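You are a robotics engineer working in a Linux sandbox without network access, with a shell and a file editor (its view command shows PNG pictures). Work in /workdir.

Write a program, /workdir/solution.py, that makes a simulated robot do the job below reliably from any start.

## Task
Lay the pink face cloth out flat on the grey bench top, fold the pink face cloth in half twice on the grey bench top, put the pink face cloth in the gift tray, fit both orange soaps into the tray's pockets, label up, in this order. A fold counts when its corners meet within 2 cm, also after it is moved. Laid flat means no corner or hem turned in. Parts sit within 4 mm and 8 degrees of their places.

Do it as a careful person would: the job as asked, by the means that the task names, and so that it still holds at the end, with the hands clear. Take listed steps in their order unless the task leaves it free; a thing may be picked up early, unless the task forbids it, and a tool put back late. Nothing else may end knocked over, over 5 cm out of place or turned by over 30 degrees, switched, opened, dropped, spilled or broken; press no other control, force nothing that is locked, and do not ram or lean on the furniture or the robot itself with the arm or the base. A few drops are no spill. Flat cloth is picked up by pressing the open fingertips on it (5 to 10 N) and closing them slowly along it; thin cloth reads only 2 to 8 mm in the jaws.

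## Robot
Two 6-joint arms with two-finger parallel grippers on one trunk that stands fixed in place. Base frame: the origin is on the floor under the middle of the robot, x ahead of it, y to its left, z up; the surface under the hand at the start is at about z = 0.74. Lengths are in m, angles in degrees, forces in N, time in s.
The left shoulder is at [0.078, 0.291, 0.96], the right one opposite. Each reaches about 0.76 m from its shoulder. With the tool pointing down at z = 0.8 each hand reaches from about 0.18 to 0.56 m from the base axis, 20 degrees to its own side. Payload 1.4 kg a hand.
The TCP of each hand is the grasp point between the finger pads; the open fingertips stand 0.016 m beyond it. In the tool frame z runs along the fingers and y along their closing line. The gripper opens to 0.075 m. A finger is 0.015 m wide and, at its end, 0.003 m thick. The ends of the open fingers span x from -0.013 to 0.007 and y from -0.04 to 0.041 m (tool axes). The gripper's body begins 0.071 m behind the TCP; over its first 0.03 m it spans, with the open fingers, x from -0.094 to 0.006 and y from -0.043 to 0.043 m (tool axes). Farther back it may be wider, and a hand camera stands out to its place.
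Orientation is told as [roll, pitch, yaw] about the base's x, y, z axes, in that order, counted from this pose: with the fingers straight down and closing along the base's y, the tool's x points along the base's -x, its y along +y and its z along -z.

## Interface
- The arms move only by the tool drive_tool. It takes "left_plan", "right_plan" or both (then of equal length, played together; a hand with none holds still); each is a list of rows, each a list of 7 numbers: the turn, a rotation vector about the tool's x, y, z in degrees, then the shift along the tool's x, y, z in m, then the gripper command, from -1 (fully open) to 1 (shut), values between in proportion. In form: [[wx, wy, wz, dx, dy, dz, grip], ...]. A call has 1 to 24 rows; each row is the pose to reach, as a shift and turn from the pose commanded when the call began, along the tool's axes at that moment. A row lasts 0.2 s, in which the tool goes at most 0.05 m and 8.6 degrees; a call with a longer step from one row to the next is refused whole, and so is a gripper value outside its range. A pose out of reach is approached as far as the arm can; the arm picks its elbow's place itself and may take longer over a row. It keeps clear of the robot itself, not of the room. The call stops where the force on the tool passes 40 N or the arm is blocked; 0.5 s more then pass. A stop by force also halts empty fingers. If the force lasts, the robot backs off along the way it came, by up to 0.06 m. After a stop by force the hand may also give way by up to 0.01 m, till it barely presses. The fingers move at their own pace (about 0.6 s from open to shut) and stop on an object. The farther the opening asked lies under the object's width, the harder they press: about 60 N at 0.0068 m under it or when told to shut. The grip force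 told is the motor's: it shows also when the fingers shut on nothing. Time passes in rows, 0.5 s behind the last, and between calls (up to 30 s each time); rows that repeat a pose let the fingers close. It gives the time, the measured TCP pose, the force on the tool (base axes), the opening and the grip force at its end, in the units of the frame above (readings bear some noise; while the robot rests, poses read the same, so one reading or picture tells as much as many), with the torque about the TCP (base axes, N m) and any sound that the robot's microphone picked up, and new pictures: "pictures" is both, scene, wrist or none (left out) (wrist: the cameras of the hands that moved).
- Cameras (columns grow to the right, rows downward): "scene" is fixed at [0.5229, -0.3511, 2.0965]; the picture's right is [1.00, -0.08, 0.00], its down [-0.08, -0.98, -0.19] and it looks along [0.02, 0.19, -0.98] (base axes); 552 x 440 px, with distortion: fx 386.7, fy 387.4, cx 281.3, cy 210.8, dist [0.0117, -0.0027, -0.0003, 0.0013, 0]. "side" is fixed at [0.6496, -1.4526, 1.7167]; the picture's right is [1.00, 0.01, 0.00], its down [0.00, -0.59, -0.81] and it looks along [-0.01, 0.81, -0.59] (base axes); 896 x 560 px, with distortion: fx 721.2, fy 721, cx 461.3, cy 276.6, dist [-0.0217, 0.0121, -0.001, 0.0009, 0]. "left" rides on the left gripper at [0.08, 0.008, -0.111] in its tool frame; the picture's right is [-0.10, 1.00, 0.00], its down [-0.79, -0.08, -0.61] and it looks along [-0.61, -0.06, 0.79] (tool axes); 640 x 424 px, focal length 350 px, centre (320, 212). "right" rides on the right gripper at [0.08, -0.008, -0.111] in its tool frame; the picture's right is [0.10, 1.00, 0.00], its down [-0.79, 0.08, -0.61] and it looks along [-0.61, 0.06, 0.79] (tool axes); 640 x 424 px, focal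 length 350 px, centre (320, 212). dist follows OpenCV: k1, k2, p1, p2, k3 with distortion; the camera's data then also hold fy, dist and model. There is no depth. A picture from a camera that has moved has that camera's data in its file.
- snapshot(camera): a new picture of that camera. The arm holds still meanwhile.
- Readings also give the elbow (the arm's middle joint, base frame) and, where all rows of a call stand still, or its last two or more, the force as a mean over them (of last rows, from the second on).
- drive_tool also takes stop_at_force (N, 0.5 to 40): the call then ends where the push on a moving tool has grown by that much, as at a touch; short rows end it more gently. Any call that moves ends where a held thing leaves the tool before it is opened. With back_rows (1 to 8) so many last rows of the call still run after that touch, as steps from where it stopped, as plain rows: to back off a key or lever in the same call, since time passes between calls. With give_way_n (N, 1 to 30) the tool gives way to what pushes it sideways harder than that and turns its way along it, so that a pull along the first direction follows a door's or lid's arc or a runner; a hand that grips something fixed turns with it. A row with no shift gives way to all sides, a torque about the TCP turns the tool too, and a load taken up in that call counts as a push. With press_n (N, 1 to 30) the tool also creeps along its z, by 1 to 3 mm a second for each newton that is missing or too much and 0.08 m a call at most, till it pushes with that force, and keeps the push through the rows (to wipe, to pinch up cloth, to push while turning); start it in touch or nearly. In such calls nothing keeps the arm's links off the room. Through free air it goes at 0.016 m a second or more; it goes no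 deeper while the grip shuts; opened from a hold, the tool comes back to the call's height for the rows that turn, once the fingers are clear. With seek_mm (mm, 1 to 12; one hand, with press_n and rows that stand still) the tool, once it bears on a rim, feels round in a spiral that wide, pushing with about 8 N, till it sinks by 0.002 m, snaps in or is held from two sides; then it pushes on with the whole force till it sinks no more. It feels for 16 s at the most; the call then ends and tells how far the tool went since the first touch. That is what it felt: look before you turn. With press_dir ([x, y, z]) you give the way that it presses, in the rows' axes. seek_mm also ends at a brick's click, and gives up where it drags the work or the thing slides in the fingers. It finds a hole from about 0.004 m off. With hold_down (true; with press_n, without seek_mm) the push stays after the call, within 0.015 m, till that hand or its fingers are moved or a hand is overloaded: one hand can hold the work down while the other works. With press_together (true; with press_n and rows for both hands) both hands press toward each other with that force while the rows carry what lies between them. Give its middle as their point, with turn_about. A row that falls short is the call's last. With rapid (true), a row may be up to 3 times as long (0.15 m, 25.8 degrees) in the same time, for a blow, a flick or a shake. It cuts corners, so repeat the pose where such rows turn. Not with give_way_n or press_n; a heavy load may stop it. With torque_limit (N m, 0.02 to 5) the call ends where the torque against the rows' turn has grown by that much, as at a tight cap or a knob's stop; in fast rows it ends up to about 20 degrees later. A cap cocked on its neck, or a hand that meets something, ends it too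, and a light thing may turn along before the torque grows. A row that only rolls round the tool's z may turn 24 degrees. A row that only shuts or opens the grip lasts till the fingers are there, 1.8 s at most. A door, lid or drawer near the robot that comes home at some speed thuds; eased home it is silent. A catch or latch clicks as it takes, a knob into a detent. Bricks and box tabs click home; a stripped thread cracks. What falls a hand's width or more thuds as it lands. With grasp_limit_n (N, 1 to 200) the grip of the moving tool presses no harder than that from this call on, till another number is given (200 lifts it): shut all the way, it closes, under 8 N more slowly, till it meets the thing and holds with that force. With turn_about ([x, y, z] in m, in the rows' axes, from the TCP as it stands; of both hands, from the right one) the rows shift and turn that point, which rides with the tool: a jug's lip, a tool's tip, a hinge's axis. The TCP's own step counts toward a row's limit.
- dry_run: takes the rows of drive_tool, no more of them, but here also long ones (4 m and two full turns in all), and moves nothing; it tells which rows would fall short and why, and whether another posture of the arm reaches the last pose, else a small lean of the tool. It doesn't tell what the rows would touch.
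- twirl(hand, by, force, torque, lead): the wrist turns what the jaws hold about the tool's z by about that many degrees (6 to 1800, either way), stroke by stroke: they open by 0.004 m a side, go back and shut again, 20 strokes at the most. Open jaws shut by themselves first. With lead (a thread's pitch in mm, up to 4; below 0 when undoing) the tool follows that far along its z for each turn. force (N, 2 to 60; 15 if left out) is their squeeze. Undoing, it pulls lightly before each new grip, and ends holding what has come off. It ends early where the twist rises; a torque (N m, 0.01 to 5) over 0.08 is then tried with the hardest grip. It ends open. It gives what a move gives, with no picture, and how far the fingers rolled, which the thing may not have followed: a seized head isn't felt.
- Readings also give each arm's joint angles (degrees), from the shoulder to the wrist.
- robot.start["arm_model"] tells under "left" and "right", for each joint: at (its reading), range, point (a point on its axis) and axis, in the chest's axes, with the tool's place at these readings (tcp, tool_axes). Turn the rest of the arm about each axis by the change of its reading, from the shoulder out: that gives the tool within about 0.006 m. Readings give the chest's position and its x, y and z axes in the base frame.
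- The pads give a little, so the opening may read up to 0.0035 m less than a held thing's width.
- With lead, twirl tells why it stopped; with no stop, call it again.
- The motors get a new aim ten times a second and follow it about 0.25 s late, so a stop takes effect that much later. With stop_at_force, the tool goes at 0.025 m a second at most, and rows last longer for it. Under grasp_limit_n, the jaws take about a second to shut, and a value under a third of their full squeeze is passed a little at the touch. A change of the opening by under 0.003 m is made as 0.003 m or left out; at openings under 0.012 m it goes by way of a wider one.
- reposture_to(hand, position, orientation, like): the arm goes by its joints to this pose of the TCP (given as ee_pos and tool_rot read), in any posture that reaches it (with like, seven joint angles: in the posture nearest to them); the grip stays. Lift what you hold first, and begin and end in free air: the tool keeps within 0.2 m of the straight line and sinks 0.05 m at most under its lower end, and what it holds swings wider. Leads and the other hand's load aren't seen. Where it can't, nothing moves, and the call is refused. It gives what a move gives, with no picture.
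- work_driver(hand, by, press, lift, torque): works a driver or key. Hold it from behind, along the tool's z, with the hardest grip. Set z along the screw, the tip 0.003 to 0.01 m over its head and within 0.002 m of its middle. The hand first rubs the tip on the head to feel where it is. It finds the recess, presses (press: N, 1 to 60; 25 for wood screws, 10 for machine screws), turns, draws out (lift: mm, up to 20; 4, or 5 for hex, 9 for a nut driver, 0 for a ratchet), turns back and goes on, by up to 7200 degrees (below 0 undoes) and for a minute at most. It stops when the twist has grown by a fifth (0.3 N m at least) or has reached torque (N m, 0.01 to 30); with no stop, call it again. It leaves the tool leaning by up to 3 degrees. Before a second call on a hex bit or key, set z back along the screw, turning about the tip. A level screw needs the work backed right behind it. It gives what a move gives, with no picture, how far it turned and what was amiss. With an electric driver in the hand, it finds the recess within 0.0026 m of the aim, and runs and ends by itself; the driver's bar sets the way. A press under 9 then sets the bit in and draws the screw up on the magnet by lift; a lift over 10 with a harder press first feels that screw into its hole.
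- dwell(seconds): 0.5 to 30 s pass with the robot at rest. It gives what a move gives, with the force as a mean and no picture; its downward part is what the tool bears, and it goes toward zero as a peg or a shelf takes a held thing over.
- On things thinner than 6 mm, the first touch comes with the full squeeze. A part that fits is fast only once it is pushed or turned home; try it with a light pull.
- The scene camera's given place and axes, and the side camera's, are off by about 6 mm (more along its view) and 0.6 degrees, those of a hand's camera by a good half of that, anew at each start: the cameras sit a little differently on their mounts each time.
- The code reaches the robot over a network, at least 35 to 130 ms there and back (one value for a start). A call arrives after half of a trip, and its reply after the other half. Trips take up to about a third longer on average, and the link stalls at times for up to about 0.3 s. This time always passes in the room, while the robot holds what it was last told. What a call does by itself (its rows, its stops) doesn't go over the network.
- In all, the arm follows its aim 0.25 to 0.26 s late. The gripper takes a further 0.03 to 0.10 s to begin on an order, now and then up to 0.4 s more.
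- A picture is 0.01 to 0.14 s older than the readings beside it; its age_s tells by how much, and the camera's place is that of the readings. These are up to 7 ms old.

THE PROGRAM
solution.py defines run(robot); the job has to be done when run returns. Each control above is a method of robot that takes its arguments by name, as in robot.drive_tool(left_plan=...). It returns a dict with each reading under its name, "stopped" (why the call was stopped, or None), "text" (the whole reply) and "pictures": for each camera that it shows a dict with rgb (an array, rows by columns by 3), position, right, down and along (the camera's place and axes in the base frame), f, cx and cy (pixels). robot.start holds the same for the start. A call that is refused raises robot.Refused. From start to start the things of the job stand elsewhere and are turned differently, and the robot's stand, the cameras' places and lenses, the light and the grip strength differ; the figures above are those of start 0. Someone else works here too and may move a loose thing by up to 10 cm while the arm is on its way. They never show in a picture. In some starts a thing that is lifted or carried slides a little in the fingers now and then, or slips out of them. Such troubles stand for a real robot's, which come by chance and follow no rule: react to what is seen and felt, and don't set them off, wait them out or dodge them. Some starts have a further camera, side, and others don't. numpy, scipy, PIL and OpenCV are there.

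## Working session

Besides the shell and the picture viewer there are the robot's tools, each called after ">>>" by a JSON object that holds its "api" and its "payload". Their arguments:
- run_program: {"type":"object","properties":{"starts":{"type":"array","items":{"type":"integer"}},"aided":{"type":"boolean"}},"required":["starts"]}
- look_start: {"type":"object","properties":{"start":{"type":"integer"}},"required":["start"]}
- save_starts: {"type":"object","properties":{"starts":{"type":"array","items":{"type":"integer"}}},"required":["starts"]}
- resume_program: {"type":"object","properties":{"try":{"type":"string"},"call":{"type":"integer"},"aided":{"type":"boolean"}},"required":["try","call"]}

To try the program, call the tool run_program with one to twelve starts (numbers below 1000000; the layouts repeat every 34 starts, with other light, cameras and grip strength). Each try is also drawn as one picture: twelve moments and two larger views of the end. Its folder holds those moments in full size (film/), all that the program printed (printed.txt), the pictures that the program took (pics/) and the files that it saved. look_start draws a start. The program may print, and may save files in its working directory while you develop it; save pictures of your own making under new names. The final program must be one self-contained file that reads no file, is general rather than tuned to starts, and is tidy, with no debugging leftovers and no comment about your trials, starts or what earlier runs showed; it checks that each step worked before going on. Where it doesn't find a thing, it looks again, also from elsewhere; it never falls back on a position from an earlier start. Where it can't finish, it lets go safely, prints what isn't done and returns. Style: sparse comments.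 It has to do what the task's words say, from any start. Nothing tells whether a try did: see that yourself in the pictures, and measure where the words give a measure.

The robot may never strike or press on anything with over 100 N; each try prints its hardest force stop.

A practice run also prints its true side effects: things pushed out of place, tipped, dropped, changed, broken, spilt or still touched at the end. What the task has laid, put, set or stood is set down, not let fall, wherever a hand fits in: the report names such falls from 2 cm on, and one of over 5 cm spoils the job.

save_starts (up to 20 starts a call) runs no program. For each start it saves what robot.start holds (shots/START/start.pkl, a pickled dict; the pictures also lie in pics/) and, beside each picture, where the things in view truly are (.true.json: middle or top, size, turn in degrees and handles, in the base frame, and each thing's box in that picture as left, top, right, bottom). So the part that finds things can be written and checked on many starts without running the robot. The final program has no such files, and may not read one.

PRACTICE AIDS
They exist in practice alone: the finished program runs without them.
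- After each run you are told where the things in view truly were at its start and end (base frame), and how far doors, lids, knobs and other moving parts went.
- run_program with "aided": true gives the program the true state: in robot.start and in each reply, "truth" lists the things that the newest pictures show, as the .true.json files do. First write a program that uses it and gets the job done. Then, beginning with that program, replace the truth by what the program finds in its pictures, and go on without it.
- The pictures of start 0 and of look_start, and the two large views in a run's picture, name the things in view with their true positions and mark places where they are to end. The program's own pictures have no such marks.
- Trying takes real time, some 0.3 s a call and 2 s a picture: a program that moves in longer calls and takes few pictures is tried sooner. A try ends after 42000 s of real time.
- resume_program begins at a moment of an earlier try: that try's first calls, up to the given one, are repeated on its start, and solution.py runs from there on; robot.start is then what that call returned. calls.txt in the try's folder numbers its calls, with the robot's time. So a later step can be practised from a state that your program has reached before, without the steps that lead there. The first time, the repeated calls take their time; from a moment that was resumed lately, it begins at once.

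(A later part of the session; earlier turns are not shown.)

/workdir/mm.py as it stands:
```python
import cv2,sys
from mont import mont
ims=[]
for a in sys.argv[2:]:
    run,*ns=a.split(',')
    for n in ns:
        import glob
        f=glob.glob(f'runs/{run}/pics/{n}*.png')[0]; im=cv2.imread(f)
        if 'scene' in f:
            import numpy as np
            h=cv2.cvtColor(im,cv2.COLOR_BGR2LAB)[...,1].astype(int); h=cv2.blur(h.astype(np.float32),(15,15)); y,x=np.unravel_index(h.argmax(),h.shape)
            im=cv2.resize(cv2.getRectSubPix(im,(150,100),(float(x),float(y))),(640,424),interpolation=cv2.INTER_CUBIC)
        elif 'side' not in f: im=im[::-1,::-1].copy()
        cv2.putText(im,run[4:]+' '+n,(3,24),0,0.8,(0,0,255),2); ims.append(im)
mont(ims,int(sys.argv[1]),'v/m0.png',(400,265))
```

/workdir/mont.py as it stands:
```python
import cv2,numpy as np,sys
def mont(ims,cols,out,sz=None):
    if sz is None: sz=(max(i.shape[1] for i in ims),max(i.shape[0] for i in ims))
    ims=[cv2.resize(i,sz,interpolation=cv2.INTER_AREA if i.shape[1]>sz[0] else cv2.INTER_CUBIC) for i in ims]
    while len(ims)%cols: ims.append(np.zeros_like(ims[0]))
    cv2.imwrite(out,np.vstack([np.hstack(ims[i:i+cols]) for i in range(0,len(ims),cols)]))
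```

>>> {"api": "run_program", "payload": {"starts": [341,342,344,346,348,350,351,360,367,369,131,110], "aided": true}}

```text
start 341: the program ran to its end; ended at 240 s after 187 calls; force stops 0; side effects: none; picture: runs/057_start341/film.png
truly, at the start (base frame, m): pink face cloth middle [0.524, 0.221, 0.757], its own corners [[0.512, 0.242, 0.743], [0.402, 0.179, 0.75], [0.48, 0.116, 0.748], [0.617, 0.178, 0.743]], 40% lying open; grey bench top top [0.545, -0.18, 0.74], turned -90.0 degrees; gift tray top [0.403, -0.285, 0.745], turned -84.0 degrees; wooden gift tray middle [0.406, -0.315, 0.756], turned -84.0 degrees; lemongrass guest soap middle [0.24, -0.281, 0.754], turned -90.0 degrees; lemongrass guest soap middle [0.24, -0.359, 0.754], turned -90.0 degrees; white soap tray middle [0.24, -0.32, 0.744], turned -90.0 degrees
truly, at the end (base frame, m): pink face cloth middle [0.404, -0.27, 0.761], its own corners [[0.477, -0.316, 0.768], [0.473, -0.329, 0.757], [0.476, -0.327, 0.749], [0.472, -0.317, 0.748]], 25% lying open; grey bench top top [0.545, -0.18, 0.74], turned -90.0 degrees; gift tray top [0.403, -0.285, 0.745], turned -84.0 degrees; wooden gift tray middle [0.406, -0.315, 0.756], turned -84.0 degrees; lemongrass guest soap middle [0.24, -0.281, 0.754], turned -90.0 degrees; lemongrass guest soap middle [0.24, -0.359, 0.754], turned -90.0 degrees; white soap tray middle [0.24, -0.32, 0.744], turned -90.0 degrees

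start 342: the program ran to its end; ended at 235 s after 175 calls; force stops 0; side effects: none; picture: runs/057_start342/film.png
truly, at the start (base frame, m): pink face cloth middle [0.692, 0.328, 0.758], its own corners [[0.685, 0.354, 0.743], [0.561, 0.329, 0.745], [0.607, 0.318, 0.764], [0.762, 0.249, 0.743]], 36% lying open; grey bench top top [0.595, -0.13, 0.74], turned -90.0 degrees; gift tray top [0.57, -0.204, 0.745], turned 169.0 degrees; wooden gift tray middle [0.54, -0.198, 0.756], turned 169.0 degrees; lemongrass guest soap middle [0.282, -0.235, 0.754], turned -97.0 degrees; lemongrass guest soap middle [0.273, -0.313, 0.754], turned -97.0 degrees; white soap tray middle [0.277, -0.274, 0.744], turned -97.0 degrees
truly, at the end (base frame, m): pink face cloth middle [0.577, -0.202, 0.762], its own corners [[0.621, -0.269, 0.762], [0.624, -0.281, 0.759], [0.635, -0.271, 0.748], [0.643, -0.242, 0.748]], 25% lying open; grey bench top top [0.595, -0.13, 0.74], turned -90.0 degrees; gift tray top [0.57, -0.204, 0.745], turned 169.0 degrees; wooden gift tray middle [0.54, -0.198, 0.756], turned 169.0 degrees; lemongrass guest soap middle [0.282, -0.235, 0.754], turned -97.0 degrees; lemongrass guest soap middle [0.273, -0.313, 0.754], turned -97.0 degrees; white soap tray middle [0.277, -0.274, 0.744], turned -97.0 degrees

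start 344: the program ran to its end; ended at 243 s after 199 calls; force stops 0; side effects: none; picture: runs/057_start344/film.png
truly, at the start (base frame, m): pink face cloth middle [0.625, 0.208, 0.755], its own corners [[0.624, 0.241, 0.742], [0.502, 0.246, 0.746], [0.527, 0.112, 0.743], [0.686, 0.118, 0.743]], 48% lying open; grey bench top top [0.545, -0.18, 0.74], turned -90.0 degrees; gift tray top [0.438, -0.208, 0.745], turned -79.0 degrees; wooden gift tray middle [0.444, -0.238, 0.756], turned -79.0 degrees; lemongrass guest soap middle [0.237, -0.267, 0.754], turned -87.0 degrees; lemongrass guest soap middle [0.24, -0.345, 0.754], turned -87.0 degrees; white soap tray middle [0.239, -0.306, 0.744], turned -87.0 degrees
truly, at the end (base frame, m): pink face cloth middle [0.432, -0.198, 0.759], its own corners [[0.509, -0.232, 0.774], [0.505, -0.251, 0.762], [0.507, -0.251, 0.751], [0.501, -0.247, 0.748]], 26% lying open; grey bench top top [0.545, -0.18, 0.74], turned -90.0 degrees; gift tray top [0.438, -0.208, 0.745], turned -79.0 degrees; wooden gift tray middle [0.444, -0.238, 0.756], turned -79.0 degrees; lemongrass guest soap middle [0.237, -0.267, 0.754], turned -87.0 degrees; lemongrass guest soap middle [0.24, -0.345, 0.754], turned -87.0 degrees; white soap tray middle [0.239, -0.306, 0.744], turned -87.0 degrees

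start 346: the program ran to its end; ended at 231 s after 180 calls; force stops 0; side effects: none; picture: runs/057_start346/film.png
truly, at the start (base frame, m): pink face cloth middle [0.563, 0.284, 0.758], its own corners [[0.553, 0.309, 0.742], [0.437, 0.252, 0.745], [0.486, 0.219, 0.762], [0.647, 0.232, 0.743]], 38% lying open; grey bench top top [0.545, -0.18, 0.74], turned -90.0 degrees; gift tray top [0.489, -0.25, 0.745], turned -167.0 degrees; wooden gift tray middle [0.459, -0.257, 0.756], turned -167.0 degrees; lemongrass guest soap middle [0.235, -0.226, 0.754], turned -102.0 degrees; lemongrass guest soap middle [0.219, -0.302, 0.754], turned -102.0 degrees; white soap tray middle [0.227, -0.264, 0.744], turned -102.0 degrees
truly, at the end (base frame, m): pink face cloth middle [0.552, -0.232, 0.76], its own corners [[0.52, -0.312, 0.768], [0.504, -0.31, 0.755], [0.507, -0.313, 0.748], [0.522, -0.31, 0.748]], 26% lying open; grey bench top top [0.545, -0.18, 0.74], turned -90.0 degrees; gift tray top [0.548, -0.239, 0.745], turned -166.0 degrees; wooden gift tray middle [0.518, -0.247, 0.756], turned -166.0 degrees; lemongrass guest soap middle [0.235, -0.226, 0.754], turned -102.0 degrees; lemongrass guest soap middle [0.219, -0.302, 0.754], turned -102.0 degrees; white soap tray middle [0.227, -0.264, 0.744], turned -102.0 degrees

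start 348: the program ran to its end; ended at 212 s after 169 calls; force stops 0; side effects: none; picture: runs/057_start348/film.png
truly, at the start (base frame, m): pink face cloth middle [0.598, 0.228, 0.756], its own corners [[0.598, 0.267, 0.743], [0.469, 0.212, 0.75], [0.531, 0.127, 0.745], [0.693, 0.175, 0.744]], 43% lying open; grey bench top top [0.545, -0.18, 0.74], turned -90.0 degrees; gift tray top [0.481, -0.342, 0.745], turned 159.0 degrees; wooden gift tray middle [0.452, -0.33, 0.756], turned 159.0 degrees; lemongrass guest soap middle [0.235, -0.284, 0.754], turned -98.0 degrees; lemongrass guest soap middle [0.224, -0.362, 0.754], turned -98.0 degrees; white soap tray middle [0.23, -0.323, 0.744], turned -98.0 degrees
truly, at the end (base frame, m): pink face cloth middle [0.48, -0.358, 0.761], its own corners [[0.527, -0.429, 0.766], [0.511, -0.44, 0.758], [0.522, -0.436, 0.753], [0.525, -0.433, 0.748]], 25% lying open; grey bench top top [0.545, -0.18, 0.74], turned -90.0 degrees; gift tray top [0.481, -0.342, 0.745], turned 159.0 degrees; wooden gift tray middle [0.452, -0.33, 0.756], turned 159.0 degrees; lemongrass guest soap middle [0.235, -0.284, 0.754], turned -98.0 degrees; lemongrass guest soap middle [0.224, -0.362, 0.754], turned -98.0 degrees; white soap tray middle [0.23, -0.323, 0.744], turned -98.0 degrees

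start 350: the program ran to its end; ended at 277 s after 209 calls; force stops 0; side effects: none; picture: runs/057_start350/film.png
truly, at the start (base frame, m): pink face cloth middle [0.613, 0.449, 0.758], its own corners [[0.604, 0.473, 0.743], [0.485, 0.457, 0.745], [0.521, 0.416, 0.761], [0.678, 0.367, 0.743]], 39% lying open; grey bench top top [0.595, -0.03, 0.74], turned -90.0 degrees; gift tray top [0.557, -0.184, 0.745], turned -140.0 degrees; wooden gift tray middle [0.534, -0.204, 0.756], turned -140.0 degrees; lemongrass guest soap middle [0.284, -0.128, 0.754], turned -98.0 degrees; lemongrass guest soap middle [0.274, -0.206, 0.754], turned -98.0 degrees; white soap tray middle [0.279, -0.167, 0.744], turned -98.0 degrees
truly, at the end (base frame, m): pink face cloth middle [0.562, -0.18, 0.759], its own corners [[0.568, -0.266, 0.769], [0.561, -0.27, 0.757], [0.563, -0.272, 0.749], [0.571, -0.265, 0.748]], 26% lying open; grey bench top top [0.595, -0.03, 0.74], turned -90.0 degrees; gift tray top [0.557, -0.184, 0.745], turned -140.0 degrees; wooden gift tray middle [0.534, -0.204, 0.756], turned -140.0 degrees; lemongrass guest soap middle [0.284, -0.128, 0.754], turned -98.0 degrees; lemongrass guest soap middle [0.274, -0.206, 0.754], turned -98.0 degrees; white soap tray middle [0.279, -0.167, 0.744], turned -98.0 degrees

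start 351: the program ran to its end; ended at 243 s after 173 calls; force stops 0; side effects: none; picture: runs/057_start351/film.png
truly, at the start (base frame, m): pink face cloth middle [0.587, 0.236, 0.757], its own corners [[0.582, 0.262, 0.743], [0.458, 0.246, 0.749], [0.508, 0.158, 0.747], [0.655, 0.157, 0.743]], 40% lying open; grey bench top top [0.595, -0.18, 0.74], turned -90.0 degrees; gift tray top [0.488, -0.293, 0.745], turned -78.0 degrees; wooden gift tray middle [0.495, -0.323, 0.756], turned -78.0 degrees; lemongrass guest soap middle [0.3, -0.281, 0.754], turned -99.0 degrees; lemongrass guest soap middle [0.289, -0.358, 0.754], turned -99.0 degrees; white soap tray middle [0.295, -0.319, 0.744], turned -99.0 degrees
truly, at the end (base frame, m): pink face cloth middle [0.48, -0.296, 0.759], its own corners [[0.554, -0.34, 0.77], [0.559, -0.344, 0.76], [0.555, -0.342, 0.748], [0.553, -0.332, 0.748]], 25% lying open; grey bench top top [0.595, -0.18, 0.74], turned -90.0 degrees; gift tray top [0.488, -0.293, 0.745], turned -78.0 degrees; wooden gift tray middle [0.495, -0.323, 0.756], turned -78.0 degrees; lemongrass guest soap middle [0.3, -0.281, 0.754], turned -99.0 degrees; lemongrass guest soap middle [0.289, -0.358, 0.754], turned -99.0 degrees; white soap tray middle [0.295, -0.319, 0.744], turned -99.0 degrees

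start 360: the program ran to its end; ended at 225 s after 175 calls; force stops 0; side effects: none; picture: runs/057_start360/film.png
truly, at the start (base frame, m): pink face cloth middle [0.581, 0.247, 0.755], its own corners [[0.58, 0.279, 0.742], [0.459, 0.284, 0.748], [0.482, 0.154, 0.743], [0.641, 0.157, 0.743]], 47% lying open; grey bench top top [0.595, -0.18, 0.74], turned -90.0 degrees; gift tray top [0.473, -0.265, 0.745], turned -90.0 degrees; wooden gift tray middle [0.473, -0.296, 0.756], turned -90.0 degrees; lemongrass guest soap middle [0.282, -0.262, 0.754], turned -102.0 degrees; lemongrass guest soap middle [0.266, -0.338, 0.754], turned -102.0 degrees; white soap tray middle [0.274, -0.3, 0.744], turned -102.0 degrees
truly, at the end (base frame, m): pink face cloth middle [0.47, -0.273, 0.762], its own corners [[0.539, -0.318, 0.768], [0.538, -0.334, 0.758], [0.541, -0.332, 0.749], [0.54, -0.321, 0.748]], 25% lying open; grey bench top top [0.595, -0.18, 0.74], turned -90.0 degrees; gift tray top [0.473, -0.265, 0.745], turned -90.0 degrees; wooden gift tray middle [0.473, -0.296, 0.756], turned -90.0 degrees; lemongrass guest soap middle [0.282, -0.262, 0.754], turned -102.0 degrees; lemongrass guest soap middle [0.266, -0.338, 0.754], turned -102.0 degrees; white soap tray middle [0.274, -0.3, 0.744], turned -102.0 degrees

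start 367: the program ran to its end; ended at 207 s after 174 calls; force stops 0; side effects: none; picture: runs/057_start367/film.png
truly, at the start (base frame, m): pink face cloth middle [0.587, 0.232, 0.757], its own corners [[0.579, 0.258, 0.743], [0.461, 0.209, 0.75], [0.521, 0.136, 0.751], [0.679, 0.175, 0.743]], 41% lying open; grey bench top top [0.545, -0.18, 0.74], turned -90.0 degrees; gift tray top [0.47, -0.244, 0.745], turned -113.0 degrees; wooden gift tray middle [0.458, -0.272, 0.756], turned -113.0 degrees; lemongrass guest soap middle [0.231, -0.26, 0.754], turned -83.0 degrees; lemongrass guest soap middle [0.241, -0.337, 0.754], turned -83.0 degrees; white soap tray middle [0.236, -0.299, 0.744], turned -83.0 degrees
truly, at the end (base frame, m): pink face cloth middle [0.478, -0.246, 0.76], its own corners [[0.519, -0.32, 0.767], [0.506, -0.333, 0.759], [0.503, -0.334, 0.749], [0.512, -0.326, 0.748]], 26% lying open; grey bench top top [0.545, -0.18, 0.74], turned -90.0 degrees; gift tray top [0.47, -0.244, 0.745], turned -113.0 degrees; wooden gift tray middle [0.458, -0.272, 0.756], turned -113.0 degrees; lemongrass guest soap middle [0.231, -0.26, 0.754], turned -83.0 degrees; lemongrass guest soap middle [0.241, -0.337, 0.754], turned -83.0 degrees; white soap tray middle [0.236, -0.299, 0.744], turned -83.0 degrees

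start 369: the program ran to its end; ended at 212 s after 170 calls; force stops 0; side effects: none; picture: runs/057_start369/film.png
truly, at the start (base frame, m): pink face cloth middle [0.549, 0.19, 0.758], its own corners [[0.549, 0.216, 0.742], [0.422, 0.211, 0.745], [0.452, 0.161, 0.76], [0.607, 0.104, 0.743]], 39% lying open; grey bench top top [0.545, -0.23, 0.74], turned -90.0 degrees; gift tray top [0.42, -0.467, 0.745], turned 90.0 degrees; wooden gift tray middle [0.42, -0.436, 0.756], turned 90.0 degrees; lemongrass guest soap middle [0.249, -0.308, 0.754], turned -114.0 degrees; lemongrass guest soap middle [0.217, -0.379, 0.754], turned -114.0 degrees; white soap tray middle [0.233, -0.344, 0.744], turned -114.0 degrees
truly, at the end (base frame, m): pink face cloth middle [0.42, -0.475, 0.76], its own corners [[0.485, -0.526, 0.769], [0.475, -0.543, 0.757], [0.482, -0.539, 0.751], [0.486, -0.532, 0.748]], 25% lying open; grey bench top top [0.545, -0.23, 0.74], turned -90.0 degrees; gift tray top [0.42, -0.467, 0.745], turned 90.0 degrees; wooden gift tray middle [0.42, -0.436, 0.756], turned 90.0 degrees; lemongrass guest soap middle [0.249, -0.308, 0.754], turned -114.0 degrees; lemongrass guest soap middle [0.217, -0.379, 0.754], turned -114.0 degrees; white soap tray middle [0.233, -0.344, 0.744], turned -114.0 degrees

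start 131: the program ran to its end; ended at 250 s after 187 calls; force stops 0; side effects: none; picture: runs/057_start131/film.png
truly, at the start (base frame, m): pink face cloth middle [0.549, 0.19, 0.758], its own corners [[0.549, 0.216, 0.742], [0.422, 0.211, 0.745], [0.452, 0.161, 0.76], [0.607, 0.104, 0.743]], 39% lying open; grey bench top top [0.545, -0.23, 0.74], turned -90.0 degrees; gift tray top [0.42, -0.467, 0.745], turned 90.0 degrees; wooden gift tray middle [0.42, -0.436, 0.756], turned 90.0 degrees; lemongrass guest soap middle [0.249, -0.308, 0.754], turned -114.0 degrees; lemongrass guest soap middle [0.217, -0.379, 0.754], turned -114.0 degrees; white soap tray middle [0.233, -0.344, 0.744], turned -114.0 degrees
truly, at the end (base frame, m): pink face cloth middle [0.428, -0.481, 0.762], its own corners [[0.481, -0.545, 0.776], [0.473, -0.552, 0.765], [0.482, -0.549, 0.751], [0.49, -0.543, 0.748]], 25% lying open; grey bench top top [0.545, -0.23, 0.74], turned -90.0 degrees; gift tray top [0.42, -0.468, 0.745], turned 90.0 degrees; wooden gift tray middle [0.42, -0.437, 0.756], turned 90.0 degrees; lemongrass guest soap middle [0.249, -0.308, 0.754], turned -114.0 degrees; lemongrass guest soap middle [0.217, -0.379, 0.754], turned -114.0 degrees; white soap tray middle [0.233, -0.344, 0.744], turned -114.0 degrees

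start 110: the program ran to its end; ended at 244 s after 188 calls; force stops 0; side effects: none; picture: runs/057_start110/film.png
truly, at the start (base frame, m): pink face cloth middle [0.598, 0.228, 0.756], its own corners [[0.598, 0.267, 0.743], [0.469, 0.212, 0.75], [0.531, 0.127, 0.745], [0.693, 0.175, 0.744]], 43% lying open; grey bench top top [0.545, -0.18, 0.74], turned -90.0 degrees; gift tray top [0.481, -0.342, 0.745], turned 159.0 degrees; wooden gift tray middle [0.452, -0.33, 0.756], turned 159.0 degrees; lemongrass guest soap middle [0.235, -0.284, 0.754], turned -98.0 degrees; lemongrass guest soap middle [0.224, -0.362, 0.754], turned -98.0 degrees; white soap tray middle [0.23, -0.323, 0.744], turned -98.0 degrees
truly, at the end (base frame, m): pink face cloth middle [0.481, -0.357, 0.76], its own corners [[0.526, -0.428, 0.766], [0.515, -0.439, 0.76], [0.513, -0.442, 0.748], [0.522, -0.433, 0.749]], 25% lying open; grey bench top top [0.545, -0.18, 0.74], turned -90.0 degrees; gift tray top [0.481, -0.343, 0.745], turned 158.0 degrees; wooden gift tray middle [0.452, -0.331, 0.756], turned 158.0 degrees; lemongrass guest soap middle [0.235, -0.284, 0.754], turned -98.0 degrees; lemongrass guest soap middle [0.224, -0.362, 0.754], turned -98.0 degrees; white soap tray middle [0.23, -0.323, 0.744], turned -98.0 degrees
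```

```bash
cd /workdir; python3 q.py 057; grep -h DRIFT runs/057_*/log.txt | tr '\n' ' '; python3 q2.py 057
```

```text
057_110 f1  -3 -16   4 -13 |f2 -14   4 -11   8  -1   9 m14 |d   2   1   3  -3   7 -11 M19 |held   2  -2  -7   4  -6  -3 w10.4 ez4 ar0.262
057_131 f1 -12 -18   2 -19 |f2 -18  10 -15  16  -7  18 m21 |d  12  -2   6   1   5  -9 M19 |held   4   7 -16  15  -9   9 w9.9 ez4 ar0.266
057_341 f1   2 -10   2 -15 |f2  -8  -3  -7   1   4   3 m14 |d  -2   0  -5  -1  -3  -8 M14 |held  -5  -2 -13   0 -20   2 w11.0 ez12 ar0.244 -:doubled
057_342 f1   1 -12  -2  -6 |f2  -9  -3 -12   6  -1  19 m23 |d -21   5 -30   4 -30  -3 M43 |held  -1   0 -11   8 -13  10 w10.4 ez3 ar0.256 -:level right 
057_344 f1   6  -5   0 -11 |f2  -4  -5  -2  -1  12   0 m17 |d  -1   0  -3  -2   1 -11 M19 |held  -5  -6 -16   0 -19  -2 w12.7 ez8 ar0.263 2:thin 0.0055
057_346 f1   0 -12  -2 -17 |f2 -11   1  -9   0   5  -1 m16 |d  -4  -1  -9   4  -7  -1 M18 |held  -6   1 -15   3 -18   4 w11.2 ez9 ar0.247 -:level right  -:stopped in r
057_348 f1  -5 -12  -2 -14 |f2 -11   5 -10  14   1   7 m17 |d   7  -3  -1  -3   3  -8 M19 |held  -2   2  -7  11 -13   5 w10.5 ez2 ar0.272
057_350 f1   1 -10  10 -16 |f2 -10  -1 -13   3   7   6 m20 |d  -1   1   2   0 -10  -5 M11 |held  -5  -2 -11   2 -17   6 w11.2 ez8 ar0.256 W:again
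057_351 f1  -1 -14   8 -16 |f2 -14  -2 -10  -5  -4   3 m14 |d   4   2  -3   2  -4  -2 M13 |held  -5  -1 -25   3 -22   7 w11.7 ez2 ar0.269 W:again
057_360 f1   1 -12   4 -14 |f2 -11  -2 -12   3   2  11 m18 |d   0   2  -1   0   1 -10 M16 |held  -2  -4  -7   0  -7   2 w10.5 ez5 ar0.243 W:again
057_367 f1  -5 -14   4 -12 |f2 -12   4  -9   4   2   5 m14 |d   1   1   0  -1   6  -9 M21 |held  -7   4 -16   6 -15   3 w9.6 ez6 ar0.257 W:again
057_369 f1  -5 -13  -1 -15 |f2 -12   4 -12  11   1   8 m16 |d   5   0   1   0   5  -7 M20 |held  -5   4 -10  13 -16   6 w10.4 ez6 ar0.254
f1   [-1.9, -12.4, 2.6, -14.7] [4.6, 3.3, 3.7, 2.2]
f2   [-11.4, 1.4, -10.0, 4.9, 2.0, 6.3] [3.4, 4.2, 3.3, 6.3, 4.9, 5.1]
d    [2.1, 0.1, -0.9, -0.3, 0.4, -7.4] [4.4, 1.5, 3.9, 2.0, 5.4, 3.2]
fin  [-9.3, 1.5, -10.9, 4.6, 2.4, -1.1] [3.2, 3.6, 3.2, 5.9, 5.6, 4.7]
bed  [-74.3, 69.1, -69.7, 76.8] [13.8, 11.6, 8.5, 8.2]
fin CD [-13.3   5.7] [4.3 4.2] CB [-1.6  3.2] [2.9 3.8] ok 10 of 12
DRIFT -5.6 DRIFT 0.5 DRIFT 3.7 DRIFT -4.0 DRIFT 4.8 DRIFT 6.0 DRIFT 0.9 DRIFT -4.4 DRIFT -0.3 DRIFT -2.0 DRIFT 0.8 DRIFT 1.2 DRIFT 3.3 057_110 e  6.5 ex  1.0 held-14.5 seen -14 -12 -12 side   0 cr 
057_131 e 12.0 ex -2.0 held-24.0 seen -16 -12 -13 side   0 cr 
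057_341 e  3.5 ex  2.5 held -8.0 seen  -3  -3   0 side   0 cr 
057_342 e 14.0 ex -2.0 held-19.5 seen   5   5   4 side   1 cr 
057_344 e  2.0 ex  7.0 held -6.0 seen   1   3   2 side  -2 cr 
057_346 e -1.0 ex  3.5 held-10.0 seen  -8  -6  -4 side  -2 cr 
057_348 e  8.0 ex  1.0 held-10.5 seen  -8  -6  -6 side   0 cr 
057_350 e  5.0 ex  2.0 held -6.5 seen -13 -11 -11 side   1 cr 
057_351 e  0.0 ex  0.0 held -1.5 seen  -4  -2  -3 side   0 cr 
057_360 e  8.0 ex  0.5 held -6.5 seen   0   1   0 side   0 cr 
057_367 e  2.5 ex  2.5 held -9.0 seen  -6  -4  -5 side   0 cr 
057_369 e  7.5 ex  0.5 held-15.0 seen  -9  -6  -6 side  -3 cr 
```

```bash
cd /workdir; grep -A28 "^STOW" runs/057_start342/log.txt | cut -c1-150 | grep -v "sight\|LOOK"; for s in 057_start342 056_start206 056_start138 054_start206; do grep -h "^ST down" runs/$s/log.txt; done; P=$(ls runs/057_start342/pics | grep png | tail -5 | cut -c1-3 | tr '\n' ' '); set -- $P; Q=$(ls runs/056_start206/pics | grep png | tail -5 | cut -c1-3 | sed -n '1p;3p;4p;5p' | tr '\n' ',' | sed 's/,$//'); python3 mm.py 4 057_start342,$1,$3,$4,$5 056_start206,$Q
```

```text
STOW
  plans [(67, 10, 0), (20, 18, 270)]
  tray [ 6.034  5.134 -8.031] {'rough': 1.44, 'tray': [1.0]}
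  touch   t=205 r p=[0.448 0.039 0.768] e=[-2.  -1.7  0.1] rot=[ 15. -17.   0.] F=[-2. -0.  8.] w=0.0716 ff=0.1
  level right -1.1 1.2
  touch   t=208 r p=[0.451 0.043 0.764] e=[1.4 0.8 3. ] rot=[  6. -18.   3.] F=[4. 2. 9.] w=0.072 ff=0.1
  gauge r in=-1.5 side=-1.7 level=9.0
  LEVEL r layers=4 bench=3.7 step=8.7 trim=-0.2
  pinch   t=212 r p=[0.455 0.064 0.757] e=[ 6.3 -6.4  3.1] rot=[ 41. -13.  -8.] F=[-5. -8. 14.] w=0.0104 ff=46.9
ST held B[-1, 0] C[-11, 8] D[-13, 10] max=17 z [3, 14, 26, 37] A [22, -482] top 42 t=214
  carry   t=216 r p=[0.451 0.097 0.93 ] e=[ 4.5 -3.5 -2.5] rot=[ 41. -14.  -7.] F=[-1. -1. -5.] w=0.0094 ff=41.6
  carry   t=220 r p=[ 0.55  -0.173  0.938] e=[ 1.7 -1.6 -2.9] rot=[ 41. -15. -24.] F=[-11.  -0.  -2.] w=0.0094 ff=41.4
  tray now [ 1.05   0.203 -2.228] {'rough': 0.81, 'tray': (0.81, 0.5756595193573805)}
  carry   t=224 r p=[ 0.6   -0.226  0.804] e=[-0.5  1.4 -1.2] rot=[ 41. -15. -24.] F=[-11.   2.   2.] w=0.0094 ff=40.9
  carry   t=225 r p=[ 0.614 -0.238  0.788] e=[4.1 1.1 3.5] rot=[ 33. -16. -22.] F=[-14.   1.   2.] w=0.009 ff=40.9
ST down B[1, -2] C[-8, 7] D[-8, 8] max=13 z [31, 44, 58, 68] A [-107, -668] top 69 t=226
  carry   t=228 r p=[ 0.606 -0.269  0.782] e=[ 1.7 -2.6  1. ] rot=[  8. -18. -15.] F=[-13.  -1.   1.] w=0.0659 ff=0.1
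  carry   t=230 r p=[ 0.606 -0.269  0.826] e=[ 1.3 -3.4 -2.2] rot=[  7. -18. -15.] F=[-3. -1. -4.] w=0.0659 ff=0.1
ST stow B[-30, 2] C[-42, 10] D[-31, 16] max=43 z [8, 8, 19, 22] A [-99, -680] top 42 t=235
BED along -64.0 77.0 across -77.0 71.0 area 0.256 overhang -0.02 tray [ 0.536 -0.2  ]
END 235.2  tray [0.54, -0.198] 169.0
ST down B[1, -2] C[-8, 7] D[-8, 8] max=13 z [31, 44, 58, 68] A [-107, -668] top 69 t=226
ST down B[-21, -5] C[-19, -5] D[-27, -17] max=32 z [8, 43, 36, 59] A [-84, -640] top 60 t=219
ST down B[1, 8] C[-7, 8] D[-17, 15] max=22 z [36, 41, 56, 80] A [-97, -662] top 80 t=250
ST down B[5, -1] C[-15, -1] D[-17, 12] max=25 z [30, 33, 66, 73] A [-170, -715] top 73 t=249
```

View /workdir/v/m0.png

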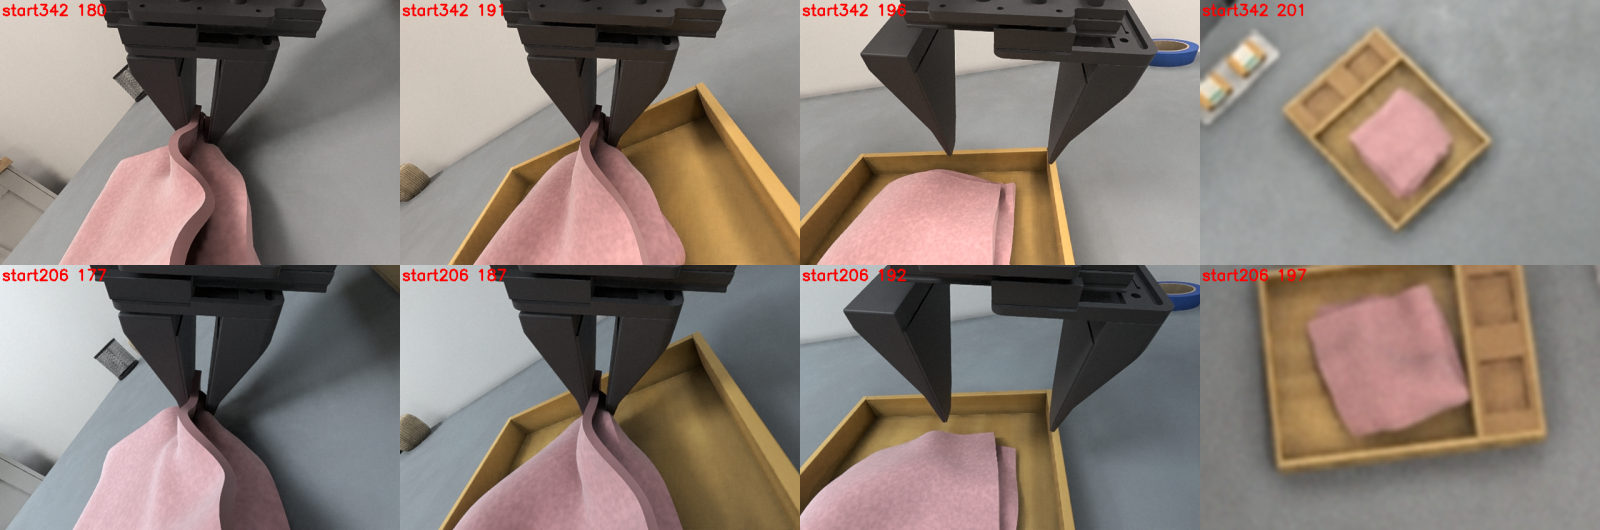

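```bash
cd /workdir && ls && wc -l src/*.py && cat mk.sh strip.py
```

```text
__pycache__
al.py
an.py
an2.py
an3.py
an4.py
an5.py
an6.py
an7.py
an8.py
an9.py
bt.py
cd.py
cr.py
cs.py
e1.py
e2.py
e3.py
e4.py
e5.py
e6.py
ex.py
ex2.py
f1.py
f1v.py
f2.py
f3.py
fake.py
fm.py
geo.py
h2.py
hv.py
jv.py
keys.py
kin.py
ld.py
lib0.py
lib1.py
log.txt
lv.py
lv2.py
mc.py
mk.sh
mm.py
mont.py
ov.py
pics
pk.py
pv.py
q.py
q2.py
r1.py
r10.py
r11.py
r12.py
r13.py
r14.py
r15.py
r16.py
r17.py
r18.py
r19.py
r2.py
r20.py
r21.py
r22.py
r23.py
r24.py
r25.py
r26.py
r27.py
r28.py
r3.py
r4.py
r5.py
r6.py
r7.py
r8.py
r9.py
runs
seg.sh
shots
shots.json
sm.sh
sm2.sh
solution.py
src
st.sh
start0
strip.py
sv.py
t1.py
t10.py
t11.py
t12.py
t2.py
t3.py
t4.py
t5.py
t6.py
t7.py
t8.py
t9.py
t_scene.py
t_tips.py
tl.py
tr.sh
v
vv.py
vw.py
vw2.py
wv.py
   204 src/a_base.py
   268 src/b_vision.py
   256 src/c_rig.py
   197 src/d_things.py
   736 src/e_cloth.py
   200 src/f_soap.py
    17 src/g_run.py
    21 src/x10.py
     6 src/x11.py
    38 src/x12.py
    30 src/x13.py
    16 src/x14.py
    34 src/x15.py
    30 src/x16.py
     7 src/x17.py
    14 src/x18.py
    35 src/x19.py
    50 src/x20.py
    33 src/x21.py
    39 src/x22.py
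    55 src/x23.py
    22 src/x24.py
    54 src/x25.py
    67 src/x26.py
    56 src/x27.py
    20 src/x28.py
    20 src/x29.py
   105 src/x30.py
     7 src/x31.py
    10 src/x32.py
     8 src/x33.py
    63 src/x34.py
    46 src/x35.py
    15 src/x36.py
     6 src/x37.py
    14 src/x38.py
    21 src/x9.py
   106 src/z_dev.py
  2926 total
#!/bin/sh
cd /workdir; cat src/a_base.py src/b_vision.py src/c_rig.py $(ls src/d_*.py 2>/dev/null) src/e_cloth.py $(ls src/f_*.py 2>/dev/null) src/z_dev.py keys.py "$@" > solution.py
import re
s=''.join(open(f'src/{n}.py').read() for n in ('a_base','b_vision','c_rig','d_things','e_cloth','f_soap','g_run'))
s='\n'.join(l for l in s.split('\n') if '#DEV' not in l)
s=re.sub(r'\n+(# -{20})',r'\n\n\n\1',s); s=re.sub(r'\n{4,}','\n\n\n',s).rstrip()+'\n'
assert not re.search(r'\b(VAR|DBG|log\(|dev_|NOW|TRUTH)',s.replace('np.log(','')),re.findall(r'.*\b(?:VAR|DBG|log\(|dev_|NOW|TRUTH).*',s)
open('solution.py','w').write(s); compile(s,'solution.py','exec'); print(len(s.split('\n')),'lines')
```

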